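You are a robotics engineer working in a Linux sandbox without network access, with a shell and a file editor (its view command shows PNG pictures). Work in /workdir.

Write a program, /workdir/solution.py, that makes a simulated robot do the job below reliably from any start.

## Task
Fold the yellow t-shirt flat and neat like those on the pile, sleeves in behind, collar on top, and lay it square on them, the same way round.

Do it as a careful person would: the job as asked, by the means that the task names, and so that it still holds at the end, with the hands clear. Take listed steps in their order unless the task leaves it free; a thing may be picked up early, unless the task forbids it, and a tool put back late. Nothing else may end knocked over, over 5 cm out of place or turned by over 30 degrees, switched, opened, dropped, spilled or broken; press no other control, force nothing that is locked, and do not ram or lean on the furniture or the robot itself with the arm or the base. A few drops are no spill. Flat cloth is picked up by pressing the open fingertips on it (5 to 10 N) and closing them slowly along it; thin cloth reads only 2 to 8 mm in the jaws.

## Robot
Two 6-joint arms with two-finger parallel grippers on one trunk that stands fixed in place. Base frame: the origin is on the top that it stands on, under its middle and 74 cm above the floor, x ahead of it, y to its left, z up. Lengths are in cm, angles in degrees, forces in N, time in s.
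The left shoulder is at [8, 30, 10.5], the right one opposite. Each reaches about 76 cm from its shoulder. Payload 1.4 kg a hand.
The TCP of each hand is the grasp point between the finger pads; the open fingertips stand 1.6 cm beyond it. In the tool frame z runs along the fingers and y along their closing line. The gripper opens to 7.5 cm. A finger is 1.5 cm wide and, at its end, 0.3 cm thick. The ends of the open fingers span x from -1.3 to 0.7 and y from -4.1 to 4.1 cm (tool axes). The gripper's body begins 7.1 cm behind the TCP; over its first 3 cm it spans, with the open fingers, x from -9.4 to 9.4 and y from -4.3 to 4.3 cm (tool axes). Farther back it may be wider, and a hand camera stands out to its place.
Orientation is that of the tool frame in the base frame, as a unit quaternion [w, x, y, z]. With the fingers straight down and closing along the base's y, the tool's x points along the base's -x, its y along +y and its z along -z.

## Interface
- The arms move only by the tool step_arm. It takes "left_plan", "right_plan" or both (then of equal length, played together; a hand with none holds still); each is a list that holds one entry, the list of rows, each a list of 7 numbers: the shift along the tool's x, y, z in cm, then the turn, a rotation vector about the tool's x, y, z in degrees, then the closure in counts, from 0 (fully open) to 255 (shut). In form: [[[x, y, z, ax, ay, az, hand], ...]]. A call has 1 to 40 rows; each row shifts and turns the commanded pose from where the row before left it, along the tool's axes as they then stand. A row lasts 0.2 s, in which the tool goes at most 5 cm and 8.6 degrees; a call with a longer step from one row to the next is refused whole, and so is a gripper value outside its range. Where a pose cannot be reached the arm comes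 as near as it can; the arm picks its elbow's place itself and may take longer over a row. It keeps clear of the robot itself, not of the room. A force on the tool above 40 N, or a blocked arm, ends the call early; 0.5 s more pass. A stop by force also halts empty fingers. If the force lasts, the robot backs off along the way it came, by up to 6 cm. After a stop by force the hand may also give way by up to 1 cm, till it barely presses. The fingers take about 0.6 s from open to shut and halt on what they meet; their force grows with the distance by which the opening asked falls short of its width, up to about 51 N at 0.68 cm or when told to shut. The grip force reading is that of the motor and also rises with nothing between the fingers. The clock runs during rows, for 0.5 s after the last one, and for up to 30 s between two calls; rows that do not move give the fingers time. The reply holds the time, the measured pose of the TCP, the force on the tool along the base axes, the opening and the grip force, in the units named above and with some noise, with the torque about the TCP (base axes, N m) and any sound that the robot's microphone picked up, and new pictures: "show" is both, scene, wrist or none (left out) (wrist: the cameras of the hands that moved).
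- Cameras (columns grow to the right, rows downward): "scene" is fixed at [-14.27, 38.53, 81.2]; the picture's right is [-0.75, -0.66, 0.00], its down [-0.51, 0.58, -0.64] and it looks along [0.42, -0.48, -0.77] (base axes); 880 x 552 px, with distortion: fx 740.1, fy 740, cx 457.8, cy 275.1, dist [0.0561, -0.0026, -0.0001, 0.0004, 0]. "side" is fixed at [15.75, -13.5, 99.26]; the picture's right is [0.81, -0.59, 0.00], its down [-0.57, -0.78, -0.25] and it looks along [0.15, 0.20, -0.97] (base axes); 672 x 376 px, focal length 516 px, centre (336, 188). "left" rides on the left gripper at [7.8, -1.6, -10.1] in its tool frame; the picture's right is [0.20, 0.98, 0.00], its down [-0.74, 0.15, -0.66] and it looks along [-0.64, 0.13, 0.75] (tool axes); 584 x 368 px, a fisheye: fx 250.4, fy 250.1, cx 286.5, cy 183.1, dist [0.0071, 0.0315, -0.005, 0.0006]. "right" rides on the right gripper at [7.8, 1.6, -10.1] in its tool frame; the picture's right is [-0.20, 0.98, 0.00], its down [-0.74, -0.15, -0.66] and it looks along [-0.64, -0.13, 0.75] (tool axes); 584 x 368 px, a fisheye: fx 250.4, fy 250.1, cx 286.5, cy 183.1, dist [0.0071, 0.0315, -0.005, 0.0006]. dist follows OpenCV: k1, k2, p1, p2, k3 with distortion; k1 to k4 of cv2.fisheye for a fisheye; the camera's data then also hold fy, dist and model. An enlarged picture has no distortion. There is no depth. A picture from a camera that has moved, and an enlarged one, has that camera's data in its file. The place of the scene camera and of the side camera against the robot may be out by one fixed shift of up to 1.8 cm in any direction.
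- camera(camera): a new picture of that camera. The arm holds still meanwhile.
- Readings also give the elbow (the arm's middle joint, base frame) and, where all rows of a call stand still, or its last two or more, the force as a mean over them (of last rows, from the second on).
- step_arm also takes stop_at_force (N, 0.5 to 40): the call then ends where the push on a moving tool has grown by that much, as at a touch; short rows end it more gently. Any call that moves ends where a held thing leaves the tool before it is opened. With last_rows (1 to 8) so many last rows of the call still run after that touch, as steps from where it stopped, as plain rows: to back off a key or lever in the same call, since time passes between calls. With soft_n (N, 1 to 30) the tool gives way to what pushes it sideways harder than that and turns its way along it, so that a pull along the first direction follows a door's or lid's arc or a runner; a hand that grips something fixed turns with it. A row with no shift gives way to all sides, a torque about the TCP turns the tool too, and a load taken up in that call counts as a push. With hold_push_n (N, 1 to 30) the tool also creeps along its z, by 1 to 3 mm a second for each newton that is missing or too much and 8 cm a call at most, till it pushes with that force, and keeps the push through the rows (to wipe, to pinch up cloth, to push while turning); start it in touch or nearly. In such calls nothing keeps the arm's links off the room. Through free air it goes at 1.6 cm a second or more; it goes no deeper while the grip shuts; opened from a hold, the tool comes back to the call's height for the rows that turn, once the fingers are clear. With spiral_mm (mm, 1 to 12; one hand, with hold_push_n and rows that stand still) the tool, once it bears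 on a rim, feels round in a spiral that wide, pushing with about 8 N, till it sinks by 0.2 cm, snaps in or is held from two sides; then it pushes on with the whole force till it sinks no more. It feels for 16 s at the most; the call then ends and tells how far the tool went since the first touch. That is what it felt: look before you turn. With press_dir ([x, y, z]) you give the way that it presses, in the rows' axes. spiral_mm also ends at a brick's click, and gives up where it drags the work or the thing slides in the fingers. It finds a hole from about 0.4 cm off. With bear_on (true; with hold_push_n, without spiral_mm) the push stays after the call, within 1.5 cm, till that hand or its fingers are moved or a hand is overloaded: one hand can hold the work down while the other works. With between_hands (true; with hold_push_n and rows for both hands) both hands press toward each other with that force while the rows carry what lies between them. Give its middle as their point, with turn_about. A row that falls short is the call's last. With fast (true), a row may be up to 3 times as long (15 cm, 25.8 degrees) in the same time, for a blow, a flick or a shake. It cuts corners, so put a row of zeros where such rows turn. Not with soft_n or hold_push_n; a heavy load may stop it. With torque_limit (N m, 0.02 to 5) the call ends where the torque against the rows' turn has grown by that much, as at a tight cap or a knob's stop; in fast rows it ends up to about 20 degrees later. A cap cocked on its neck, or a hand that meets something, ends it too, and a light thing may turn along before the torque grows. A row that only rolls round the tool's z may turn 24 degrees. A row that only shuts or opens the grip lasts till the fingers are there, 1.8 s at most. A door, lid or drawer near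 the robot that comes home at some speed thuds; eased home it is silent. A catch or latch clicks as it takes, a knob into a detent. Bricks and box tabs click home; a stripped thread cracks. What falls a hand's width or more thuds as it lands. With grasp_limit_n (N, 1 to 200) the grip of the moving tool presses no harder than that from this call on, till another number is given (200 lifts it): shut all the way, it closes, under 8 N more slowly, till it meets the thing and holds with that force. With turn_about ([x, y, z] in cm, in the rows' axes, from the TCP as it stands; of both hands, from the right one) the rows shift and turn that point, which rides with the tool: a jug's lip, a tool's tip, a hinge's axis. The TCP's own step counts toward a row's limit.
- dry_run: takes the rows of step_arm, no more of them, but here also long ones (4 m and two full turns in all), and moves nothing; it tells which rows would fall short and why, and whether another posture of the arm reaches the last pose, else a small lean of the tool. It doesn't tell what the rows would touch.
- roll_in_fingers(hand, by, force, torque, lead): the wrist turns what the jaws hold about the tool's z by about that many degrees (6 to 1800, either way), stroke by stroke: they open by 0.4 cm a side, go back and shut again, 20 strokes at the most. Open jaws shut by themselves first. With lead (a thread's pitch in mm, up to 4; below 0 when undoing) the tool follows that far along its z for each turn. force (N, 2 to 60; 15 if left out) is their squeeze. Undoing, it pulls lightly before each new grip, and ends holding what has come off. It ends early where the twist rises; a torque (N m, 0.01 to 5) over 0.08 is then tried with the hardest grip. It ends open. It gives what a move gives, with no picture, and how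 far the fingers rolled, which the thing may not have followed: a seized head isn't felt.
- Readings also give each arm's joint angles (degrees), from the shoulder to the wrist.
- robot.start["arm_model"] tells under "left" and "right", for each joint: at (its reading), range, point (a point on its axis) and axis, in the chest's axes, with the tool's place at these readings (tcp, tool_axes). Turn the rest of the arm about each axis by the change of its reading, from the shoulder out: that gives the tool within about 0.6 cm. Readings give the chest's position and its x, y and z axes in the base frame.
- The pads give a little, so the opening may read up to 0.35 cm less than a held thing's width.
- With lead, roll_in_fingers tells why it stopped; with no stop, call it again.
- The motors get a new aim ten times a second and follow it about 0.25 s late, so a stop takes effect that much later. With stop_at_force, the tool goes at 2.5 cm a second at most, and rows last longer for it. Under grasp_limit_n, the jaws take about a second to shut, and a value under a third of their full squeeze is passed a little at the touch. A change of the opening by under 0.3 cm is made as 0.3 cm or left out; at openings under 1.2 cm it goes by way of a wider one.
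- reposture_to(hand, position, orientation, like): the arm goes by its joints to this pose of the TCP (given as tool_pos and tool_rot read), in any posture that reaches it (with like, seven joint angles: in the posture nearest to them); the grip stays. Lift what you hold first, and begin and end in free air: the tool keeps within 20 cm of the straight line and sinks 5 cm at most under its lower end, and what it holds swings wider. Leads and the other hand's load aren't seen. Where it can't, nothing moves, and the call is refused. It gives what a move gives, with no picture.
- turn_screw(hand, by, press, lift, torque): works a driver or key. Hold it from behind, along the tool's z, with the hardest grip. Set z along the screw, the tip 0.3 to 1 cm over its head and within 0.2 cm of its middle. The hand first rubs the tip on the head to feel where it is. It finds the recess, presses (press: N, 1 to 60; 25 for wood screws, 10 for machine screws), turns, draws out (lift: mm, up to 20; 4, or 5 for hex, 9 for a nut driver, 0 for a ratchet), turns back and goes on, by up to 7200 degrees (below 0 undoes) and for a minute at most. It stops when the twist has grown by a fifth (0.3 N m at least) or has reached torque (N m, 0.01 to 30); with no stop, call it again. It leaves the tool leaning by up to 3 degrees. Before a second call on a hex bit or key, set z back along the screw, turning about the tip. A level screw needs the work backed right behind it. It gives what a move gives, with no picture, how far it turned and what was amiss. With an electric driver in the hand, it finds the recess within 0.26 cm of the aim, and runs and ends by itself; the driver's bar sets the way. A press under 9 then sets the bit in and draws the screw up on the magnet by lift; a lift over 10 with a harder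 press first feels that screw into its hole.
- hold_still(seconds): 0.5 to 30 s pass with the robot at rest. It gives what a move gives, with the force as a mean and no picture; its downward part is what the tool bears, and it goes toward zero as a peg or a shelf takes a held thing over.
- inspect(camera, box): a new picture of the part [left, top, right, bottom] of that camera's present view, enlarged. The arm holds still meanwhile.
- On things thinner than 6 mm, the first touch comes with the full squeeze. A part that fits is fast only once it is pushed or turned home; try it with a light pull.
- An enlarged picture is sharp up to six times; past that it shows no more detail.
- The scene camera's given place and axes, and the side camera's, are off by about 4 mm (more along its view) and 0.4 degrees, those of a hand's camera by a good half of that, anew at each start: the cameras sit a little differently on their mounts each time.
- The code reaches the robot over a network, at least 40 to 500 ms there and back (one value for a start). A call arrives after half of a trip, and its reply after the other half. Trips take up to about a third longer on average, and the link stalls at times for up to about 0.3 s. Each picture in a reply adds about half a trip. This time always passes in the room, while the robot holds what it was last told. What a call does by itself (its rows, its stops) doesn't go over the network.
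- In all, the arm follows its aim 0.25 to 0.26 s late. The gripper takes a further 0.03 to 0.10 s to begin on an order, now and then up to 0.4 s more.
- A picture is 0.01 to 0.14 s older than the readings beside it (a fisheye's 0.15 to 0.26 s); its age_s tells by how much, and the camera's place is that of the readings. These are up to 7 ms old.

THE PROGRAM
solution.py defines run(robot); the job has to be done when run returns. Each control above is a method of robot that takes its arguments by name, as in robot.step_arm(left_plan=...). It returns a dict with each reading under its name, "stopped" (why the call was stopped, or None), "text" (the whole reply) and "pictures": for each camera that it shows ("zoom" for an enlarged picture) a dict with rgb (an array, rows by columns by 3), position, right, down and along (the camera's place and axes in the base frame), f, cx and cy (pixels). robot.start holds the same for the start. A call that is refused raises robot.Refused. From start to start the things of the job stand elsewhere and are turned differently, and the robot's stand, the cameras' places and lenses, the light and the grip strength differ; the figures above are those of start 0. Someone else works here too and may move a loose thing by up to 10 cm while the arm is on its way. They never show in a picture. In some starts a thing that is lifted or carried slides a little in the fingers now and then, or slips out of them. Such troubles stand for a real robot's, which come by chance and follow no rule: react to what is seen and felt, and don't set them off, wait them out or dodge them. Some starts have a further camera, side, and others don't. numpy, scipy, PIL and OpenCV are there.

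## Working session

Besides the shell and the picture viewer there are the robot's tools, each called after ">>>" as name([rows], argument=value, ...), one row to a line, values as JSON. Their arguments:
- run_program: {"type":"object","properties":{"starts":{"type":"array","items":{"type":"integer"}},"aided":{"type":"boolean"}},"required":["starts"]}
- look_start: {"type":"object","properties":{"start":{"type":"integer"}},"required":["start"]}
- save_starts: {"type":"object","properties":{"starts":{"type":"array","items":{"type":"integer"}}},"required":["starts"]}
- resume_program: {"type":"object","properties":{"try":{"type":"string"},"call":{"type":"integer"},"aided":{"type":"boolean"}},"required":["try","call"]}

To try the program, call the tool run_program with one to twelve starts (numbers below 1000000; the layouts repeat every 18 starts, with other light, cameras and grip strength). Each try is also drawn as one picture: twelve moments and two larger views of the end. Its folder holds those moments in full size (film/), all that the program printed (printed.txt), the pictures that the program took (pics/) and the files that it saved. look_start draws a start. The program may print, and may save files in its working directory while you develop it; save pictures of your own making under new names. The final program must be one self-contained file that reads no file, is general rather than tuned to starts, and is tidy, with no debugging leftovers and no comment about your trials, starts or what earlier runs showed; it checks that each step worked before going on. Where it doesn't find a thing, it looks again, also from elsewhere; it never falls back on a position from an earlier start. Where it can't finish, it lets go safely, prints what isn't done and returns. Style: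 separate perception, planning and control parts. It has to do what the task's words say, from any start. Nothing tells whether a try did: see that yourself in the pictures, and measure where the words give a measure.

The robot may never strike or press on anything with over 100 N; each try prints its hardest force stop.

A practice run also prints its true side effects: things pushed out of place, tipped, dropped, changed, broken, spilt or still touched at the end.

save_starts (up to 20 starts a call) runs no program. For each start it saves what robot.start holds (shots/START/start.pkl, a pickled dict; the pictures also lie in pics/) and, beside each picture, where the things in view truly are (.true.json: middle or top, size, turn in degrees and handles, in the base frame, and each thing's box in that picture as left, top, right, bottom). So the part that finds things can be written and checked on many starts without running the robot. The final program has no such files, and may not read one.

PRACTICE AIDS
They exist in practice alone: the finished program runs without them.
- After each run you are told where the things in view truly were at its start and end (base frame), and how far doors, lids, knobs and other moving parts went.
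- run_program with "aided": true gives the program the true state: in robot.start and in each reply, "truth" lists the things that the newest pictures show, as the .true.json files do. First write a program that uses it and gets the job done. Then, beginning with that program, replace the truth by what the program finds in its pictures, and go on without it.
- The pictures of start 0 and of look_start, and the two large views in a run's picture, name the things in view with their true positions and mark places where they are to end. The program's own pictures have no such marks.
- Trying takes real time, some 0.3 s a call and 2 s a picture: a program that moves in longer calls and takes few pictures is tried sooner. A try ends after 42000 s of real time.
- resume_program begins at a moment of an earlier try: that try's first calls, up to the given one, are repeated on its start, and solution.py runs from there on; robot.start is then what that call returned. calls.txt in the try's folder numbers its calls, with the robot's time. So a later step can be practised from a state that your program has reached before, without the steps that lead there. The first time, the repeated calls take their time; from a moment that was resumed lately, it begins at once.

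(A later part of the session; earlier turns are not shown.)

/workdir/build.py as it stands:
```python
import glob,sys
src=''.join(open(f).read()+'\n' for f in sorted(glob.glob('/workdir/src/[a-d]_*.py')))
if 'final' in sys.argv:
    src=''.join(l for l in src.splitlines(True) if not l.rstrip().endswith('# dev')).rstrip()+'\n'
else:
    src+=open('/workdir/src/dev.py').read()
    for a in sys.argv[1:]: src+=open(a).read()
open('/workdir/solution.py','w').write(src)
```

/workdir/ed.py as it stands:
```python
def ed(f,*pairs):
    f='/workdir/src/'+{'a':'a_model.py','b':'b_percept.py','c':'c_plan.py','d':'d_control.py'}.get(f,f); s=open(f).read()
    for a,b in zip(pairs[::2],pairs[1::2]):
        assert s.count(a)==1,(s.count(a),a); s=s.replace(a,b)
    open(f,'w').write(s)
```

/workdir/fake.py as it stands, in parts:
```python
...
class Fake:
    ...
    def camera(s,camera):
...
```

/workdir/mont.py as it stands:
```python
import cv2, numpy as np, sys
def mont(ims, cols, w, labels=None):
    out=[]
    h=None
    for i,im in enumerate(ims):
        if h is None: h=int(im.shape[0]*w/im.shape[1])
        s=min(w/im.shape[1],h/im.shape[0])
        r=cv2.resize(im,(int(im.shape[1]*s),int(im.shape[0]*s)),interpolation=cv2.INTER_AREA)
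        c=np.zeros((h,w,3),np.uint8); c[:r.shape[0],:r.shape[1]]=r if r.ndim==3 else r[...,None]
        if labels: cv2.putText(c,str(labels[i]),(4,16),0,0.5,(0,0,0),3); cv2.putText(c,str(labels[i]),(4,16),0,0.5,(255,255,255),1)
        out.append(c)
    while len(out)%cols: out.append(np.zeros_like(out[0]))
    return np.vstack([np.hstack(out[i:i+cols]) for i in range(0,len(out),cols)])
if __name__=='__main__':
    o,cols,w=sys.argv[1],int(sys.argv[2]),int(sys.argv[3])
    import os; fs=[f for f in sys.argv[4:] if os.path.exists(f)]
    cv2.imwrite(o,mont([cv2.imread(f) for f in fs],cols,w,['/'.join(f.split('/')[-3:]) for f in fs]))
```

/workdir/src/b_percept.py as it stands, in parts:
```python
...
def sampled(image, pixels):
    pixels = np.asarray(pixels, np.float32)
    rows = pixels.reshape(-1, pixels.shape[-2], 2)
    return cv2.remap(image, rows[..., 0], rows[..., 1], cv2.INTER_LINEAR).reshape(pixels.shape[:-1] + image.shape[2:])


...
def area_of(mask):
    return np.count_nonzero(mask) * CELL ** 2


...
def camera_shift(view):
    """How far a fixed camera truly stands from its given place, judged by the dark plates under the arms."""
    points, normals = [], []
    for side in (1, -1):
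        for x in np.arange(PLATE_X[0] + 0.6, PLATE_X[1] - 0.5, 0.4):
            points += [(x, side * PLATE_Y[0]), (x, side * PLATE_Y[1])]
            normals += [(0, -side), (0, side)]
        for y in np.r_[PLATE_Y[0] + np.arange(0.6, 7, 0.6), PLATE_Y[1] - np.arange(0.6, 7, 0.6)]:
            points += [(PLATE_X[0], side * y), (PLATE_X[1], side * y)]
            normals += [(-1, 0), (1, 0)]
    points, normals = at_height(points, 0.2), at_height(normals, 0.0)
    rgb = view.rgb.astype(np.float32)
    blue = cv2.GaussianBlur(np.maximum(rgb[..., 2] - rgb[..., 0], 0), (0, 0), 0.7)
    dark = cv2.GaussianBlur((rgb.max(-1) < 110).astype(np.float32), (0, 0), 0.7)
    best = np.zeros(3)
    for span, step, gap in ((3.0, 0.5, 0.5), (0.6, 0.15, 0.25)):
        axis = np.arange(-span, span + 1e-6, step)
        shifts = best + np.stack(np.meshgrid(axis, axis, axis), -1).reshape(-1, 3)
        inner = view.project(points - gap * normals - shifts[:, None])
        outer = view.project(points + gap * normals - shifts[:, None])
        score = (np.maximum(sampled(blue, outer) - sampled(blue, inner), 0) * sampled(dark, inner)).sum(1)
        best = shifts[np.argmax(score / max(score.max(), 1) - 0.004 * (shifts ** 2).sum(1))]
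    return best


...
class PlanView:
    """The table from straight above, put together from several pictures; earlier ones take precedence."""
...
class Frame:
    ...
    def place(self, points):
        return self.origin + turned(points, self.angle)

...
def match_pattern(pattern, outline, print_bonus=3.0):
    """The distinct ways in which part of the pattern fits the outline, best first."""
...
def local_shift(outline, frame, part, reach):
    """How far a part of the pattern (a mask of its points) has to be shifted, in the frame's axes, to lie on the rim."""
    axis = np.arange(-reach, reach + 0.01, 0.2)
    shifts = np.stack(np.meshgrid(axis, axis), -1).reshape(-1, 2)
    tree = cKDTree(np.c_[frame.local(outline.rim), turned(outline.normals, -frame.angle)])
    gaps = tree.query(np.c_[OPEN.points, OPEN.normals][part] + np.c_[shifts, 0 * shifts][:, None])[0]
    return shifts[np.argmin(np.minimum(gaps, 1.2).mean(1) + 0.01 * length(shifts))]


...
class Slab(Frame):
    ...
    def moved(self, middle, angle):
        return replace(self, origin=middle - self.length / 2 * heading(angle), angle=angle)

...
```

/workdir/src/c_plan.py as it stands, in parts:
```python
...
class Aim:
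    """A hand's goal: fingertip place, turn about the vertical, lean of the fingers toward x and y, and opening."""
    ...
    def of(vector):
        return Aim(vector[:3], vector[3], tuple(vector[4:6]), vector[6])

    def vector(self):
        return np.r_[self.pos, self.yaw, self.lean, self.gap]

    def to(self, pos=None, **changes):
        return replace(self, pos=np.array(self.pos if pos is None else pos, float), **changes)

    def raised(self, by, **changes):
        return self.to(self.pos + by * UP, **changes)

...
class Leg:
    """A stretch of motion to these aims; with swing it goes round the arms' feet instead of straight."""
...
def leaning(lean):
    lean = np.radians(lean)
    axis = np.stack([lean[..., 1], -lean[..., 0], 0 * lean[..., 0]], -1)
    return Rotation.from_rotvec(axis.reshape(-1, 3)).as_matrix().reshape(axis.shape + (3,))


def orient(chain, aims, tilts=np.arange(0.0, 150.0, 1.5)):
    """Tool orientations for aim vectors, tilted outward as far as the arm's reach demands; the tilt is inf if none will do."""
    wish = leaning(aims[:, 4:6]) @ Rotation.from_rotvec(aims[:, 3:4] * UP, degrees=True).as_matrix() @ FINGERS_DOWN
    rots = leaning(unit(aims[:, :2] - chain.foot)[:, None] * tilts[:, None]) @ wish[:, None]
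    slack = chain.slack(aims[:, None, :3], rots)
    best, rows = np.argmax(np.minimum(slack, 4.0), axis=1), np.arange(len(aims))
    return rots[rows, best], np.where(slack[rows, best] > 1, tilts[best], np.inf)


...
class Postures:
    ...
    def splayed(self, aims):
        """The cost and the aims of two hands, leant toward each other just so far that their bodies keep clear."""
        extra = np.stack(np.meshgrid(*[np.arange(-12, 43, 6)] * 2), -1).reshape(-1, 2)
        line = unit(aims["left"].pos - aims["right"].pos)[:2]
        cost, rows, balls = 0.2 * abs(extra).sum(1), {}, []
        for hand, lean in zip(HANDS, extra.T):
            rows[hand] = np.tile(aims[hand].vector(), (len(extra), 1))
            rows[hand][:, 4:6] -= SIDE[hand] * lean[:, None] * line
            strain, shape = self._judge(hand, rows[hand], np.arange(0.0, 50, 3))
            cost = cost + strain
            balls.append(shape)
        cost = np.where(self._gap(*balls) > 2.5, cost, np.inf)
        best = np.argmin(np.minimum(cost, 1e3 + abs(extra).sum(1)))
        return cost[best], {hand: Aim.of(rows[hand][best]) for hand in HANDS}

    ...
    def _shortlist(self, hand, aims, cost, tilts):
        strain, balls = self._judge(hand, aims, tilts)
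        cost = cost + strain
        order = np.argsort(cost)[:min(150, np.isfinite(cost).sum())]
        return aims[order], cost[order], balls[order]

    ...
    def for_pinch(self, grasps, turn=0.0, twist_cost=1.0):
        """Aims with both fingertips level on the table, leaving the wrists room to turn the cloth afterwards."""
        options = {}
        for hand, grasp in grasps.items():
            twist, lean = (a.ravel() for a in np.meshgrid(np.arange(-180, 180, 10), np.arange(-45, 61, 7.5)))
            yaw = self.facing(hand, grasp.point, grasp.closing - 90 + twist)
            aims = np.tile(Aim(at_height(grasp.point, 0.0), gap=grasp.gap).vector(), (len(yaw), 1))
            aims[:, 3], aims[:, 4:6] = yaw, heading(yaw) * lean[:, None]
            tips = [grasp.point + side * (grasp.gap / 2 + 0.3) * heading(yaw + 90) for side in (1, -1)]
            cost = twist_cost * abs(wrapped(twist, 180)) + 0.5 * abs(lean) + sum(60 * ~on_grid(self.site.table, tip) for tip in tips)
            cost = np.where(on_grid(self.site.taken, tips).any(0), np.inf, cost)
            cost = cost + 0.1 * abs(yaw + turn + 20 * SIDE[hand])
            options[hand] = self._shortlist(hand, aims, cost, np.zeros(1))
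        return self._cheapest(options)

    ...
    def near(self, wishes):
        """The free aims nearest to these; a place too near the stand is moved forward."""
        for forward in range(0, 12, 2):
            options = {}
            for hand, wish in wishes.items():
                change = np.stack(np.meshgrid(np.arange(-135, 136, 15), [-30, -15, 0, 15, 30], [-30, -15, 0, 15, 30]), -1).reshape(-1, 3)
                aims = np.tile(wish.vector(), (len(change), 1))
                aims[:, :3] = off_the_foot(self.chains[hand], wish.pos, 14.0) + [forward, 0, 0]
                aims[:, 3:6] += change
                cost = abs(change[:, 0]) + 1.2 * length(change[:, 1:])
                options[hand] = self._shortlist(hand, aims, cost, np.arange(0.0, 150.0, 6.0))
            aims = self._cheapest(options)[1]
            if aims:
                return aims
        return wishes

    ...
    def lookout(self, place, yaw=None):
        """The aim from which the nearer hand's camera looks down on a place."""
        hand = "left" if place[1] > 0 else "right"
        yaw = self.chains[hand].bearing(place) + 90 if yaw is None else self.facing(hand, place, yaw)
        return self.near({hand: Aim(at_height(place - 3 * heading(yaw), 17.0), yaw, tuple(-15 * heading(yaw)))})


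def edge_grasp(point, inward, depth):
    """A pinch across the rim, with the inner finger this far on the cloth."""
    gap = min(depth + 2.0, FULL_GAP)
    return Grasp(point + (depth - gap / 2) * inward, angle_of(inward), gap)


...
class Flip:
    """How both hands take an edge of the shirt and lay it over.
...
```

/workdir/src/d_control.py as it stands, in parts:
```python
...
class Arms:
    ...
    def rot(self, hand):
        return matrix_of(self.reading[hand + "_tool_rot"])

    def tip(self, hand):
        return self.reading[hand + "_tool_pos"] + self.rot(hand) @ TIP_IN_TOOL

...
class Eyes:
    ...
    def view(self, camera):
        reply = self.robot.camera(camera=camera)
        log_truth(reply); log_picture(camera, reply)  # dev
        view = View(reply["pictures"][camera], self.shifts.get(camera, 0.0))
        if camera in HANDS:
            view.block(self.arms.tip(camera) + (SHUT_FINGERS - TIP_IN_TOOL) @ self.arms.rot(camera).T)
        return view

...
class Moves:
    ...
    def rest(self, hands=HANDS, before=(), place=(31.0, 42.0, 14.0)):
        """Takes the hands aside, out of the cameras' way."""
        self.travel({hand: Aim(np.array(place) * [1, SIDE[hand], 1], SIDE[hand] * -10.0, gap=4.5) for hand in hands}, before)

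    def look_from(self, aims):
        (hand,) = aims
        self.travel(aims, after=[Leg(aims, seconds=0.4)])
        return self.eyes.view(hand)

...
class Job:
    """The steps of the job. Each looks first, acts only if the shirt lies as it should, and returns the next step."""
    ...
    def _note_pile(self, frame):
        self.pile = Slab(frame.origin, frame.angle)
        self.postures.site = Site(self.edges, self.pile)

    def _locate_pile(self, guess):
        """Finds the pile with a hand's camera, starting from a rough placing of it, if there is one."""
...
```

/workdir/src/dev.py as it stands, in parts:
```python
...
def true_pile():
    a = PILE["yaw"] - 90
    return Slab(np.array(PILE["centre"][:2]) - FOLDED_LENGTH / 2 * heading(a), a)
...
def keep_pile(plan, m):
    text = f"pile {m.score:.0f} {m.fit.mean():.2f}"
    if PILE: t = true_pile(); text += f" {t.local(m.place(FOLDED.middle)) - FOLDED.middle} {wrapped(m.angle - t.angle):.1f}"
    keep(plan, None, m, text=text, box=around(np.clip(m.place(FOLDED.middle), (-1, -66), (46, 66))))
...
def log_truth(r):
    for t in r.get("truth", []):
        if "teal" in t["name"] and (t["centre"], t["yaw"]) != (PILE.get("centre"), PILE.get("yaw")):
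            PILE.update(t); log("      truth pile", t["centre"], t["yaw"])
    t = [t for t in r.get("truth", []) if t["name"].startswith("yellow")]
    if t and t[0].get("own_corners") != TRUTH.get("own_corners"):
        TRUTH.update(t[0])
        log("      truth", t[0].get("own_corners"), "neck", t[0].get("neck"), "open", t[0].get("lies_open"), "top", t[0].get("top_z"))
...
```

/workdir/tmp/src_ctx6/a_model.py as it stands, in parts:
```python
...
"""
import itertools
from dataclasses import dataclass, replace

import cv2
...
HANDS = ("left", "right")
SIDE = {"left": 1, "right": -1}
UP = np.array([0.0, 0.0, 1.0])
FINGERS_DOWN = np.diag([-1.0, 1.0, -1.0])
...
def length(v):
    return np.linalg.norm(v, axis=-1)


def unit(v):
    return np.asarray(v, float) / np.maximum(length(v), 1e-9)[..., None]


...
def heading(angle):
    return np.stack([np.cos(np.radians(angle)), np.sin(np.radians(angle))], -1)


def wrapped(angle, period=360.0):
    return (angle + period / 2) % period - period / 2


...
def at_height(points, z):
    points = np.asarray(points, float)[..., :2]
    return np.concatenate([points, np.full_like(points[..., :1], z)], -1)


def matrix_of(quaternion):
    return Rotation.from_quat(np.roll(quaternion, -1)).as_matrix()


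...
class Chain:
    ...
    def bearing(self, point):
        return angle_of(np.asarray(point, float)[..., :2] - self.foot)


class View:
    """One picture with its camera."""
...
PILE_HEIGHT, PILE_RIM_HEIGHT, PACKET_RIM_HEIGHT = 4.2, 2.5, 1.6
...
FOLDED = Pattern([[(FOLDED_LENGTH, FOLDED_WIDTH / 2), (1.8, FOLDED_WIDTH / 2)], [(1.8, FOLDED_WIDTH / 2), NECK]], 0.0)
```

View /workdir/tmp/a.jpg

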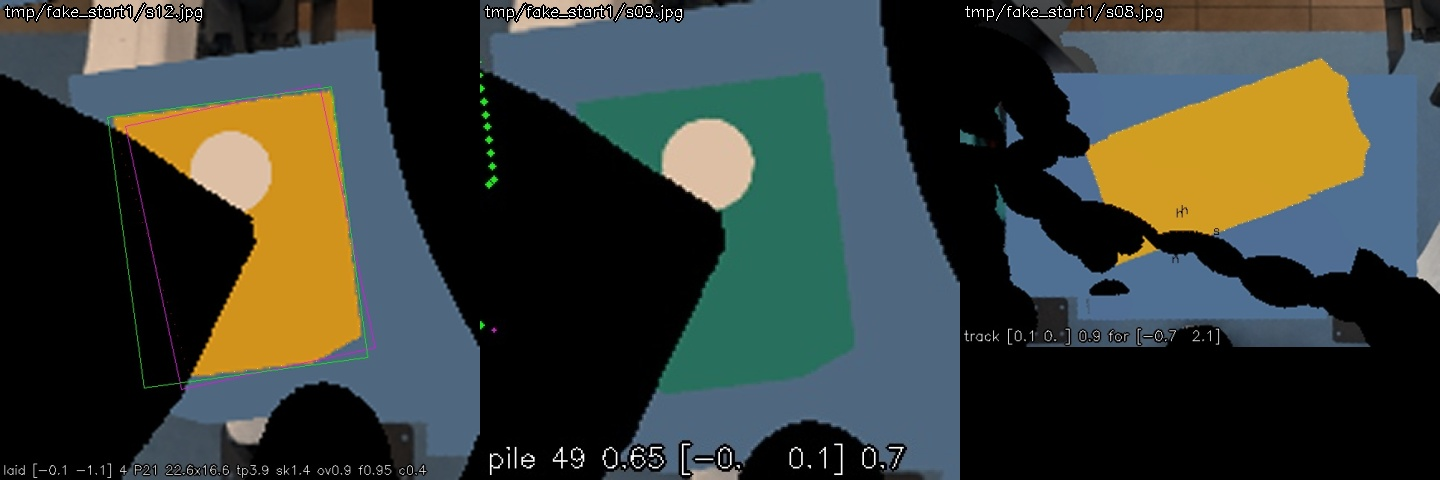

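```bash
cd /workdir && for i in 2 5 7 15; do echo "-- $i"; grep -E "STEP|==|NOTE|TROUBLE|site" tmp/fake_start$i/log.txt | cut -c1-130 | head -12; done; python mont.py tmp/a.jpg 4 400 tmp/fake_start{2,5,7,15}/s0{3,4}.jpg
```

```text
-- 2
STEP survey 0.0
== s01 pile 54 0.63 [-0.   0.2] 0.2 []
site 44.5 (np.float64(-32.0), np.float64(32.0)) Slab(origin=array([11.4, 58.2]), angle=np.float64(349.18388694129544), length=22.9
STEP open_up 5.0
== s02 corner None A261 P0 t5 [(array([27.5,  4. ]), 146, np.float64(6.0))]
STEP open_up 16.0
== s03 fold 81 A1427 P32 t16 [(array([12.8,  8.2]), 24, 4.2), (array([ 28. , -25.3]), 24, 4.2)]
STEP open_up 30.2
== s04 fold 56 A1127 P0 t30 [(array([34.4, 14.9]), 1, 4.2), (array([ 35.3, -21.4]), 1, 4.2)]
STEP open_up 44.2
== s05 side 29 A800 P0 t44 [(array([33. , 16.6]), 34, np.float64(5.0)), (array([ 34.3, -22.6]), 138, np.float64(5.0))]
STEP open_up 59.6
-- 5
STEP survey 0.0
== s01 pile 55 0.69 [-0.   0.2] 0.0 []
site 44.75 (np.float64(-32.0), np.float64(32.0)) Slab(origin=array([ 6.7, 58.3]), angle=np.float64(-7.95381151645545), length=22.9
STEP open_up 5.0
== s02 corner None A264 P0 t5 [(array([24.4, -2.7]), 119, np.float64(6.0))]
STEP open_up 15.8
== s03 fold 81 A1407 P33 t16 [(array([ 25.5, -22.8]), 205, 4.2), (array([ 9.9, 10.1]), 205, 4.2)]
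STEP open_up 30.0
== s04 fold 57 A1121 P0 t30 [(array([ 33.1, -18.8]), 182, 4.2), (array([31.7, 17.7]), 182, 4.2)]
STEP open_up 44.0
== s05 corner None A796 P0 t44 [(array([12.7, 17.9]), -38, np.float64(5.0)), (array([ 32. , -19.9]), 155, np.float64(5.0))]
STEP open_up 61.0
-- 7
STEP survey 0.0
== s01 pile 53 0.67 [-0.   0.2] 0.2 []
site 44.75 (np.float64(-32.0), np.float64(30.5)) Slab(origin=array([ 3.7, 55.5]), angle=np.float64(335.21142066749337), length=22.
STEP open_up 5.0
== s02 corner None A260 P0 t5 [(array([27.7, 16.4]), 30, np.float64(6.0))]
STEP open_up 15.8
== s03 fold 78 A1387 P31 t16 [(array([ 26.5, -21. ]), 202, 4.2), (array([13., 13.]), 202, 4.2)]
STEP open_up 30.0
== s04 fold 57 A1127 P0 t30 [(array([ 33.6, -19.2]), 181, 4.2), (array([33.2, 17.4]), 181, 4.2)]
STEP open_up 44.0
== s05 corner None A797 P0 t44 [(array([31.9, 18.4]), 46, np.float64(5.0)), (array([ 14.5, -20.9]), 211, np.float64(5.0))]
STEP open_up 61.8
-- 15
STEP survey 0.0
== s01 pile 52 0.70 [-0.   0.2] 0.1 []
site 44.5 (np.float64(-32.0), np.float64(31.0)) Slab(origin=array([12.9, 46.6]), angle=np.float64(369.05761409528805), length=22.9
STEP open_up 5.0
== s02 corner None A260 P0 t5 [(array([27.1, -0.5]), 123, np.float64(6.0))]
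STEP open_up 16.0
== s03 fold 80 A1424 P32 t16 [(array([ 14.9, -17. ]), 163, 4.2), (array([25.4, 17.8]), 163, 4.2)]
STEP open_up 30.2
== s04 fold 55 A1120 P0 t30 [(array([ 34.7, -18.7]), 182, 4.2), (array([33.4, 17.7]), 182, 4.2)]
STEP open_up 44.2
== s05 corner None A795 P0 t44 [(array([14.4, 18.2]), -46, np.float64(5.0)), (array([ 33.4, -20.3]), 150, np.float64(5.0))]
STEP open_up 60.6
```

View /workdir/tmp/a.jpg

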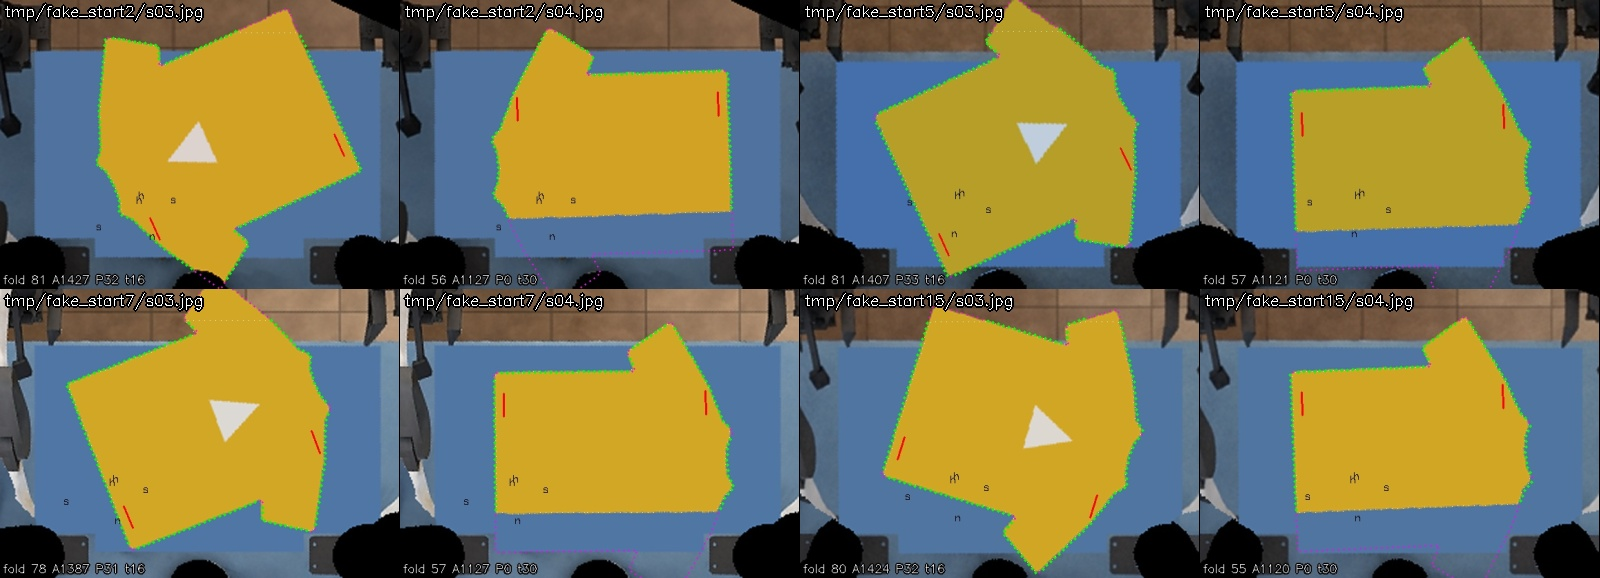

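```bash
cd /workdir && cat > tmp/p3.py <<'E'
from ed import ed
ed('a','''    def project(self, points, widest=1.0):''','''    def tilt(self, lean, pivot):
        """Corrects the camera's pose by a lean about this point."""
        self.pos, self.axes = pivot + leaning(lean) @ (self.pos - pivot), self.axes @ leaning(lean).T

    def project(self, points, widest=1.0):''')
ed('b','''def find_pile(plan):
    """The teal shirt on the pile: the match of the folded pattern that agrees best with its rim and print, or None."""''',
'''def find_pile(plan, angle=None):
    """The teal shirt on the pile: the best match of the folded pattern, if need be of those turned about this way; or None."""''',
'''    return match_pattern(FOLDED, outline, 12.0)[0] if outline.sure.sum() > 20 else None
''','''    matches = match_pattern(FOLDED, outline, 12.0) if outline.sure.sum() > 20 else []
    return next((match for match in matches if angle is None or abs(wrapped(match.angle - angle)) < 40), None)
''',
'''    found = area_of(stray) > 12 and find_pile(plan)
    if not found or abs(wrapped(found.angle - pile.angle, 180)) > 40:
        return None
    return pile.moved(found.place(FOLDED.middle), pile.angle + wrapped(found.angle - pile.angle, 180))''',
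'''    return find_pile(plan, pile.angle) if area_of(stray) > 12 else None''')
ed('c','''    def lookout(self, place, yaw=None):
        """The aim from which the nearer hand's camera looks down on a place."""''','''    def lookout(self, place, yaw=None):
        """The aim from which the nearer hand's camera looks down on a place, past its shut fingers."""''',
'at_height(place - 3 * heading(yaw), 17.0), yaw, tuple(-15 * heading(yaw)))})','at_height(place + 3.5 * heading(yaw), 26.0), yaw, tuple(-20 * heading(yaw)))})',
'''    return Flip(aims, ends, -side * heading(match.angle + 90), 1.8, 20.0, side''','''    slant = np.clip(3 * (match.place(list(ends.values()))[:, 0].min() - 17), 0, 20)
    return Flip(aims, ends, -side * heading(match.angle + 90), 1.8, slant, side''')
ed('d','''        """Legs that open the hands and raise them, drifting off the cloth and apart."""
        aims = {hand: self.arms.aim[hand] for hand in hands}
        middle = np.mean([aim.pos for aim in aims.values()], 0)

        def shifted(times, up):
            return {hand: aim.to(aim.pos + times * at_height(drift + 0.5 * unit(aim.pos - middle)[:2], 0.6) + up * UP, gap=max(aim.gap, 3.5))
                    for hand, aim in aims.items()}

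        return [Leg(shifted(1, 0), seconds=0.4), Leg(shifted(2, 1)), Leg(shifted(2, 6), 30)]
''','''        """Legs that open the hands and raise them, drifting off the cloth and, if they are close together, apart."""
        line = (self.arms.aim["left"].pos - self.arms.aim["right"].pos)[:2]
        apart = 0.6 * unit(line) * (length(line) < 22)

        def shifted(times, up):
            return {hand: aim.to(aim.pos + times * at_height(drift + SIDE[hand] * apart, 0.6) + up * UP, gap=max(aim.gap, 3.5))
                    for hand, aim in self.arms.aim.items() if hand in hands}

        return [Leg(shifted(1, 0), seconds=0.4), Leg(shifted(2, 1)), Leg(self.postures.near(shifted(2, 6)), 30)]
''',
'''        views = {name: View(picture) for name, picture in robot.start["pictures"].items() if name not in HANDS}
''','''        self.leans = {hand: np.zeros(2) for hand in HANDS}
        views = {name: View(picture) for name, picture in robot.start["pictures"].items() if name not in HANDS}
''',
'''@ self.arms.rot(camera).T)
''','''@ self.arms.rot(camera).T)
            view.tilt(self.leans[camera], self.arms.tip(camera))
''',
'''        """Looks at the pile again, since it may have been moved."""
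        self._locate_pile(self.pile)
        self.moves.rest()
''','''        """Looks at the pile again, from two heights. The difference tells how the hand leans against its readings."""
        self._locate_pile(self.pile)
        ((hand, aim),) = self.lookout.items()
        high = self.arms.tip(hand)[2] - PILE_RIM_HEIGHT
        plan = PlanView([self.moves.look_from(self.postures.near({hand: aim.raised(-13.0)}))], [], PILE_RIM_HEIGHT)
        nearer = find_pile(plan, self.pile.angle)
        if nearer: keep_pile(plan, nearer)  # dev
        if nearer and nearer.fit.mean() > 0.4:
            self.eyes.leans[hand] += np.clip(np.degrees((nearer.place(FOLDED.middle) - self.pile.middle()) / 15), -8, 8)
            self._locate_pile(self.pile)
        self.moves.rest()
''',"        high = self.arms.tip(hand)[2] - PILE_RIM_HEIGHT\n","")
E
PYTHONPATH=. python tmp/p3.py && python build.py && for i in 0 1 3 7 9 10 11 12 13 16; do echo "-- $i"; python fake.py $i heap,up,first,strip,pack,piled 2>&1 | grep -v shove | tail -7; grep -E "TROUBLE|pile " tmp/fake_start$i/log.txt | cut -c1-50 | paste -s;  grep laid tmp/fake_start$i/log.txt | tail -1; done;  python mont.py tmp/a.jpg 5 320 $(for i in 0 1 3 9 10 11 12 13 16; do ls -t tmp/fake_start$i/s??.jpg | head -1; done)
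```

```text
-- 0
Not done: cap.
      truth pile [24.0, 51.3, 3.1] 87.0	== s01 pile 44 0.51 [-0.   0.4] -0.4 []	STEP check_pile 57.6	== s09 pile 44 0.50 [-0.   0.4] 0.1 []	== s10 pile 44 0.50 [-0.   0.4] 0.2 []	== s11 pile 49 0.54 [-0.   0.1] -0.2 []	== s12 pile 44 0.50 [ 0. -0.] 0.3 []	== s13 pile 44 0.51 [-0. -0.] 0.1 []
== s18 laid [-0.4  3.3] 9 P4 []
-- 1
      truth pile [29.3, 37.1, 3.1] 97.0	== s01 pile 60 0.91 [0.  0.2] 0.1 []	STEP check_pile 57.2	== s09 pile 61 0.93 [0.  0.3] 0.1 []	== s10 pile 51 0.58 [-0.   0.2] -0.4 []	== s11 pile 61 0.92 [-0.1  0.1] 0.0 []
== s14 laid [-0.1 -0. ] -0 P33 []
-- 3
      truth pile [25.7, 53.1, 3.1] 115.0	== s01 pile 56 0.73 [0.  0.3] 0.2 []	STEP check_pile 65.8	== s10 pile 55 0.71 [0.  0.3] 0.1 []	== s11 pile 52 0.57 [0.  0.1] 0.1 []	== s12 pile 55 0.70 [ 0. -0.] 0.1 []
== s21 laid [-0.3  0.6] 6 P34 []
-- 7
Not done: the pile was not found.
      truth pile [14.0, 50.5, 3.1] 65.0	== s01 pile 24 0.34 [-0.1  0.4] -0.1 []	== s02 pile 23 0.33 [-0.1  0.4] -0.1 []	== s03 pile 23 0.33 [-0.2  0.5] -0.9 []	== s04 pile 22 0.33 [-0.1  0.4] -0.2 []	== s05 pile 54 0.80 [-0.1  0.1] 0.1 []	== s06 pile 24 0.34 [-0.1  0.5] -0.1 []	== s07 pile 22 0.33 [-0.1  0.4] -0.1 []	== s08 pile 22 0.33 [-0.1  0.4] -0.2 []	== s09 pile 46 0.60 [0.2 0.1] -0.1 []	== s10 pile 26 0.36 [-0.1  0.4] -0.1 []	== s11 pile 22 0.33 [-0.1  0.4] -0.2 []	== s12 pile 64 0.97 [-0.2 -0.1] -0.1 []	== s13 pile 24 0.35 [-0.1  0.5] -0.2 []	== s14 pile 22 0.33 [-0.1  0.5] -0.3 []	== s15 pile 39 0.53 [ 0.4 -0.1] -0.1 []	== s16 pile 26 0.36 [-0.1  0.5] -0.1 []	== s17 pile 22 0.33 [-0.1  0.4] -0.1 []
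-- 9
Not done: the pile was not found.
      truth pile [7.5, -55.1, 3.1] -85.0	== s01 pile 30 0.34 [-0.3 -0. ] 0.2 []	== s02 pile 24 0.36 [0.1 0.4] 0.1 []	== s03 pile 24 0.36 [0.1 0.4] 0.0 []	== s04 pile 60 0.87 [-0.1  0.2] 0.0 []
-- 10
Not done: cap.
      truth pile [24.9, 44.8, 3.1] 93.0	== s01 pile 44 0.51 [0.  0.4] -0.0 []	STEP check_pile 64.4	== s10 pile 46 0.57 [0.  0.4] -0.1 []	== s11 pile 50 0.53 [-0.   0.1] -0.1 []	== s12 pile 46 0.56 [-0. -0.] 0.1 []
== s23 laid [-0.4  2. ] 7 P28 []
-- 11
      truth pile [26.5, 34.2, 3.1] 91.0	== s01 pile 51 0.71 [0.  0.2] 0.1 []	STEP check_pile 64.2	== s10 pile 54 0.77 [0.1 0.3] -0.2 []	== s11 pile 47 0.52 [-0.   0.2] -0.8 []	== s12 pile 53 0.74 [-0.2  0.2] -0.4 []
== s15 laid [-0.1  0. ] 2 P33 []
-- 12
Not done: the pile was not found.
      truth pile [17.7, 57.3, 3.1] 99.0	== s01 pile 33 0.29 [0.3 0.1] 0.1 []	== s02 pile 43 0.49 [-0.   0.4] -0.1 []	== s03 pile 31 0.47 [-0.   0.4] -0.0 []	== s04 pile 31 0.47 [-0.   0.4] 0.0 []	== s05 pile 51 0.66 [-0.1  0.2] 0.1 []	== s06 pile 43 0.48 [-0.   0.4] -0.2 []	== s07 pile 31 0.48 [-0.   0.4] 0.2 []	== s08 pile 31 0.47 [-0.   0.4] -0.0 []	== s09 pile 26 0.39 [0.2 0. ] -0.1 []	== s10 pile 43 0.48 [-0.   0.4] -0.0 []	== s11 pile 31 0.47 [-0.   0.4] -0.0 []	== s12 pile 58 0.81 [-0.2  0. ] -0.1 []	== s13 pile 43 0.48 [-0.   0.4] -0.0 []	== s14 pile 31 0.47 [-0.   0.4] -0.1 []	== s15 pile 40 0.52 [ 0.2 -0.4] -0.6 []	== s16 pile 44 0.49 [0.  0.4] -0.0 []	== s17 pile 31 0.47 [-0.   0.4] 0.0 []
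-- 13
      truth pile [30.0, 35.5, 3.1] 110.0	== s01 pile 60 0.87 [0.1 0.2] -0.0 []	STEP check_pile 57.6	== s09 pile 59 0.85 [0.1 0.2] 0.2 []	== s10 pile 51 0.60 [0.  0.1] -0.0 []	== s11 pile 59 0.85 [-0.   0.1] 0.1 []
== s14 laid [-0.1 -0.2] -3 P33 []
-- 16
Not done: cap.
      truth pile [28.2, 37.3, 3.1] 85.0	== s01 pile 59 0.84 [ 0.1 -0.1] -0.0 []	STEP check_pile 64.6	== s10 pile 50 0.64 [0.  0.3] 0.1 []	== s11 pile 48 0.54 [-0.   0.1] -0.1 []	== s12 pile 49 0.62 [-0.1  0. ] -0.1 []
== s23 laid [-0.3  0.9] 6 P33 []
```

View /workdir/tmp/a.jpg

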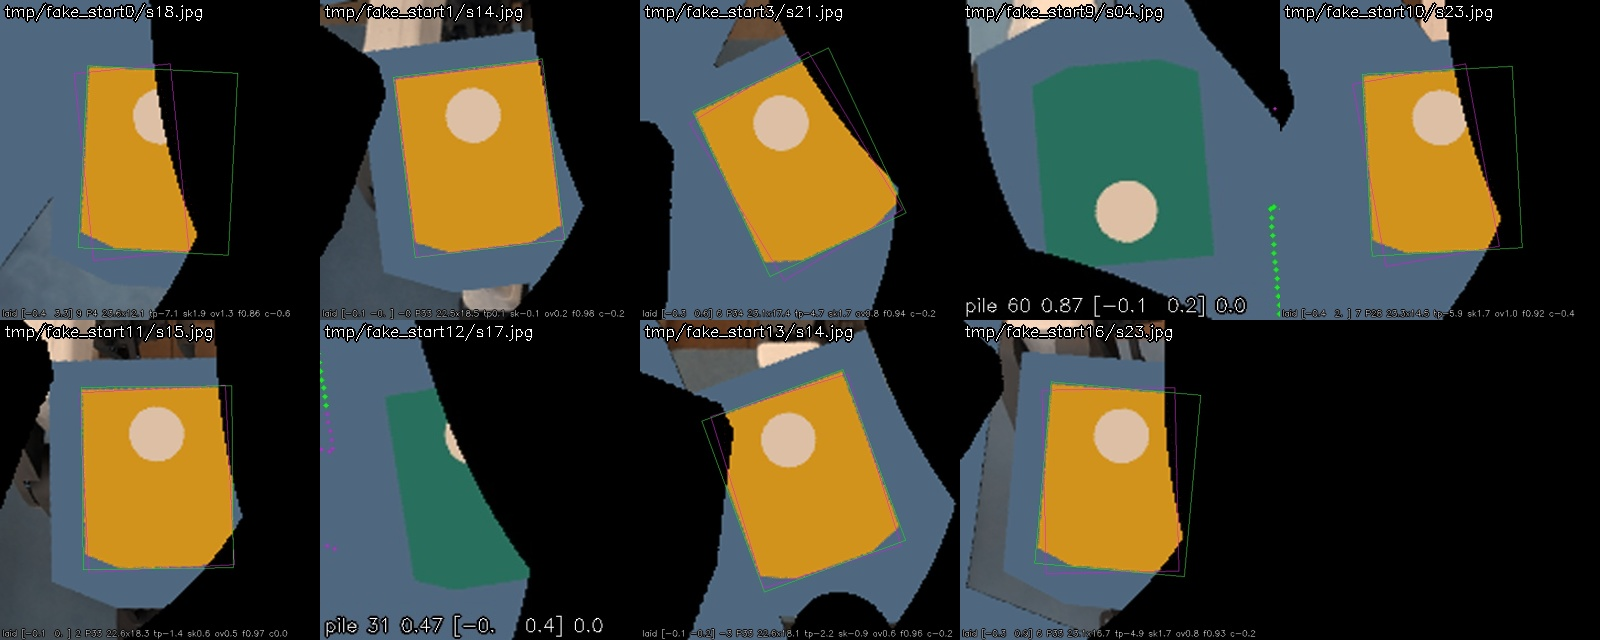

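```bash
cd /workdir && cat > tmp/p4.py <<'E'
from ed import ed
s=open('/workdir/src/c_plan.py').read()
a=s.index('    def lookout(self'); b=s.index('def edge_grasp')
s=s[:a]+'''    def lookouts(self, hand, camera, slab, height):
        """Aims from which a hand's camera (a view in the tool's frame) shows the slab from this height, best first."""
        poses = grid_of(self.chains[hand].bearing(slab.middle()) + np.arange(-105, 106, 15), *2 * [np.arange(-45, 46, 15)])
        rots = orientation(poses[:, 0], poses[:, 1:])
        offsets = grid_of(*2 * [np.arange(-12, 13, 4)])
        tips = at_height(slab.middle() + offsets[:, None], height) - rots @ camera.pos
        rim = at_height(slab.place(FOLDED.middle + 1.25 * (FOLDED.points[::4] - FOLDED.middle)), PILE_HEIGHT + 1)
        shown = sampled(camera.clear, camera.project((rim - tips[..., None, :]) @ rots).reshape(len(offsets), -1, 2))
        cost = 150 * (1 - shown.reshape(tips.shape[:2] + (-1,)).mean(-1)) + length(offsets)[:, None] + 1e3 * (tips[..., 2] < 13)
        offset, pose = np.unravel_index(np.argsort(cost, axis=None)[:8000], cost.shape)
        aims = np.c_[tips[offset, pose], poses[pose], np.zeros(len(pose))]
        return [Aim.of(aim) for aim in self._shortlist(hand, aims, cost[offset, pose], np.zeros(1))[0]]


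'''+s[b:]
open('/workdir/src/c_plan.py','w').write(s)
ed('c','''def orient(chain''','''def orientation(yaws, leans):
    return leaning(leans) @ Rotation.from_rotvec(yaws[:, None] * UP, degrees=True).as_matrix() @ FINGERS_DOWN


def orient(chain''',
'''    wish = leaning(aims[:, 4:6]) @ Rotation.from_rotvec(aims[:, 3:4] * UP, degrees=True).as_matrix() @ FINGERS_DOWN
''','',"@ wish[:, None]","@ orientation(aims[:, 3], aims[:, 4:6])[:, None]",
"np.stack(np.meshgrid(*[np.arange(-12, 43, 6)] * 2), -1).reshape(-1, 2)","grid_of(*2 * [np.arange(-12, 43, 6)])",
"(a.ravel() for a in np.meshgrid(np.arange(-180, 180, 10), np.arange(-45, 61, 7.5)))","grid_of(np.arange(-180, 180, 10), np.arange(-45, 61, 7.5)).T",
"np.stack(np.meshgrid(np.arange(-135, 136, 15), [-30, -15, 0, 15, 30], [-30, -15, 0, 15, 30]), -1).reshape(-1, 3)","grid_of(np.arange(-135, 136, 15), *2 * [np.arange(-30, 31, 15)])")
ed('b',"np.stack(np.meshgrid(axis, axis, axis), -1).reshape(-1, 3)","grid_of(axis, axis, axis)","np.stack(np.meshgrid(axis, axis), -1).reshape(-1, 2)","grid_of(axis, axis)")
ed('a','''def matrix_of(''','''def grid_of(*axes):
    """All combinations of these values, one to a row."""
    return np.stack(np.meshgrid(*axes), -1).reshape(-1, len(axes))


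def matrix_of(''',
'''    def tilt(self, lean, pivot):
        """Corrects the camera's pose by a lean about this point."""
        self.pos, self.axes = pivot + leaning(lean) @ (self.pos - pivot), self.axes @ leaning(lean).T
''','''    def moved(self, pivot, rot, place):
        """The same picture, with its camera turned about a point and carried along with it to a new place."""
        view = copy(self)
        view.pos, view.axes = place + rot @ (self.pos - pivot), self.axes @ rot.T
        return view
''','import itertools\n','import itertools\nfrom copy import copy\n')
ed('d','''            view.tilt(self.leans[camera], self.arms.tip(camera))
''','')
E
PYTHONPATH=. python tmp/p4.py && cat > exp/cal.py <<'E'

def run(robot):
    import pickle
    cv2.setNumThreads(1); log_truth(robot.start)
    job = Job(robot); job.moves.rest(); job.eyes.plan(0); [job.eyes.view(h) for h in HANDS]
    job._note_pile(true_pile()); pile = job.pile; hand = "left" if pile.origin[1] > 0 else "right"
    cam = job.eyes.view(hand).moved(job.arms.tip(hand), job.arms.rot(hand).T, 0.0)
    out = []; ch = job.arms.chains[hand]
    for height in (32, 26, 39, 46):
        aims = job.postures.lookouts(hand, cam, pile, height); picks = [aims[0]]
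        for _ in range(3):
            picks.append(max(aims, key=lambda a: min(length((a.vector() - p.vector())[3:6]) for p in picks)))
        if height == 32: first = aims[0]
        for a in picks + [first]:
            v = job.moves.look_from({hand: a}); plan = PlanView([v], [], PILE_RIM_HEIGHT); m = find_pile(plan, pile.angle)
            if m: keep_pile(plan, m)
            out.append((dict(v.__dict__), job.arms.tip(hand), job.arms.rot(hand), a.vector(), job.arms.reading.get(hand + "_joint angles")))
    pickle.dump((pile.origin, pile.angle, out), open("cal.pkl", "wb"))
    job.moves.rest()
E
python build.py exp/cal.py && for i in 0 1 7 9 12; do echo "-- $i"; python fake.py $i heap 2>&1 | tail -7; grep -E "TROUBLE|pile " tmp/fake_start$i/log.txt | awk '{printf "%s ", $5}'; grep -B3 "== s01" tmp/fake_start$i/log.txt | grep aim | cut -c1-70; done;  python mont.py tmp/a.jpg 5 300 tmp/fake_start{0,1,7,9,12}/s01.jpg tmp/fake_start{0,1,7,9,12}/s06.jpg
```

```text
-- 0
3.1] 0.45 0.58 0.67 0.74 0.45 0.48 0.66 0.77 0.45 0.96 0.77 0.97 0.84 0.45 0.96 0.96 0.94 0.68 0.45     left aim [ 31.4  55.7  18.1 139.8  45.  -15.    0. ] err [0. 0. 0.
-- 1
3.1] 0.95 0.72 0.96 0.95 0.32 0.54 0.59 0.48 0.95 0.96 0.96 0.96 0.96 0.95 0.96 0.81 0.71 0.77 0.95     left aim [29.8 33.4 23.9 76.9 45.   0.   0. ] err [0. 0. 0.] w 0.0
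-- 7
3.1] 0.97 0.33 0.97 0.92 0.97 0.52 0.26 0.55 0.51 0.97 0.97 0.66 0.97 0.95 0.97 0.97 0.64 0.97 0.94 0.97     left aim [  7.1  49.4  24.2   8.6 -15.   45.    0. ] err [0. 0. 0.
-- 9
3.1] 0.87 0.67 0.50 0.84 0.87 0.41 0.53 0.65 0.65 0.87 0.96 0.70 0.92 0.96 0.87 0.96 0.72 0.96 0.88 0.87     right aim [  15.2  -53.6   22.2 -101.6   15.   -15.     0. ] err [
-- 12
3.1] 0.39 0.55 0.90 0.91 0.39 0.49 0.49 0.62 0.71 0.39 0.96 0.88 0.96 0.96 0.39 0.96 0.95 0.90 0.89 0.39     left aim [ 24.8  57.   18.5 141.8  45.    0.    0. ] err [-0.  0. 
```

View /workdir/tmp/a.jpg

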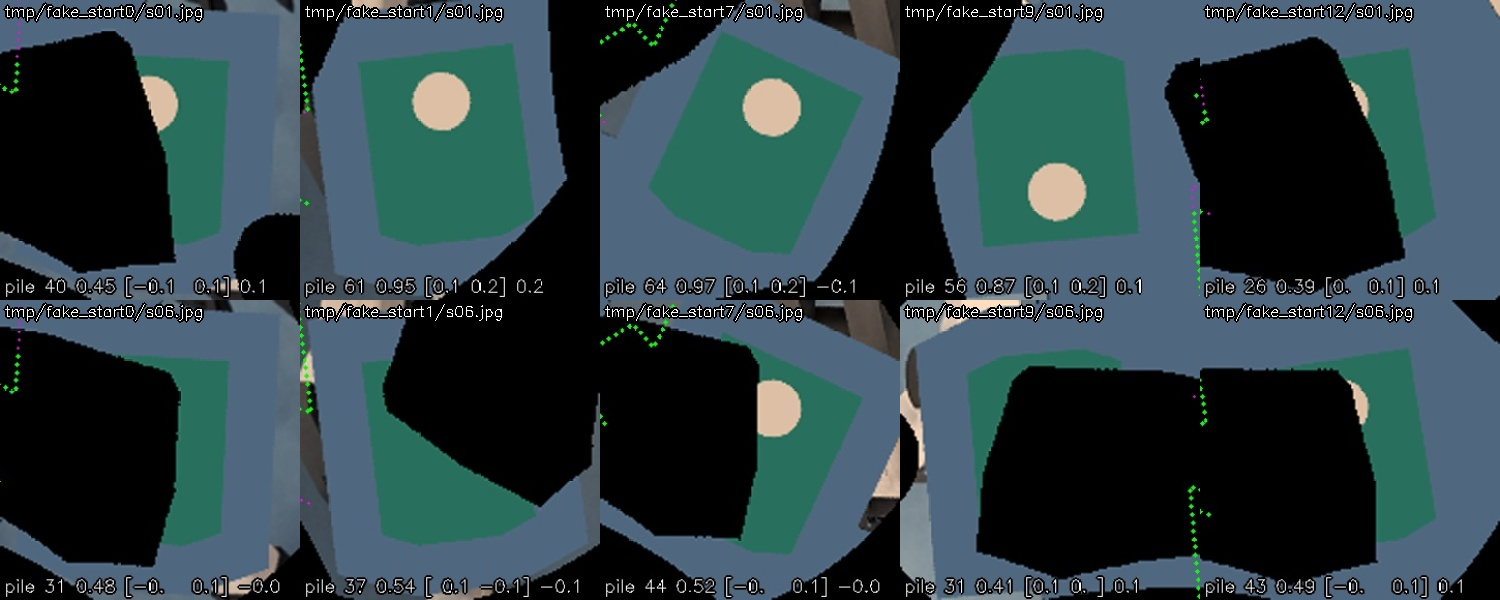

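```bash
cd /workdir && PYTHONPATH=. python - <<'E'
from ed import ed
ed('a',"(1.0, 4.8, -7.5), (-6.0, 4.8, -7.5))","(-6.0, 4.8, -7.5), (2.0, 4.8, -10.5))")
E
python build.py exp/cal.py && for i in 0 1 7 9 12 4; do echo "-- $i"; python fake.py $i heap 2>&1 | tail -7; grep -E "TROUBLE|pile " tmp/fake_start$i/log.txt | awk '{printf "%s ", $5}'; grep -B3 "== s01" tmp/fake_start$i/log.txt | grep aim | cut -c1-60; done
```

```text
-- 0
3.1] 0.86 0.59 0.67 0.74 0.86 0.74 0.67 0.56 0.94 0.86 0.96 0.75 0.97 0.84 0.86 0.96 0.73 0.94 0.92 0.86     left aim [ 18.6  65.3  18.1 154.8  45.    0.    0. ] err
-- 1
3.1] 0.95 0.72 0.60 0.96 0.95 0.70 0.59 0.59 0.62 0.95 0.96 0.76 0.96 0.96 0.95 0.96 0.83 0.71 0.79 0.95     left aim [29.8 33.4 23.9 76.9 45.   0.   0. ] err [0. 0.
-- 7
3.1] 0.97 0.62 0.97 0.96 0.97 0.73 0.51 0.60 0.51 0.97 0.97 0.66 0.97 0.95 0.97 0.97 0.89 0.97 0.62 0.97     left aim [  7.1  49.4  24.2   8.6 -15.   45.    0. ] err
-- 9
3.1] 0.87 0.69 0.62 0.84 0.87 0.66 0.54 0.72 0.63 0.87 0.96 0.69 0.92 0.96 0.87 0.96 0.71 0.96 0.79 0.87     right aim [  15.2  -53.6   22.2 -101.6   15.   -15.     
-- 12
3.1] 0.86 0.56 0.91 0.90 0.86 0.68 0.50 0.64 0.53 0.86 0.96 0.88 0.96 0.96 0.86 0.96 0.95 0.90 0.89 0.86     left aim [  8.1  68.4  18.2 171.8  45.   15.    0. ] err
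-- 4
3.1] 0.97 0.69 0.68 0.83 0.97 0.77 0.59 0.56 0.59 0.97 0.97 0.84 0.97 0.89 0.97 0.97 0.70 0.82 0.67 0.97     left aim [ 28.8  34.6  24.5  56.2  45.  -15.    0. ] err
```

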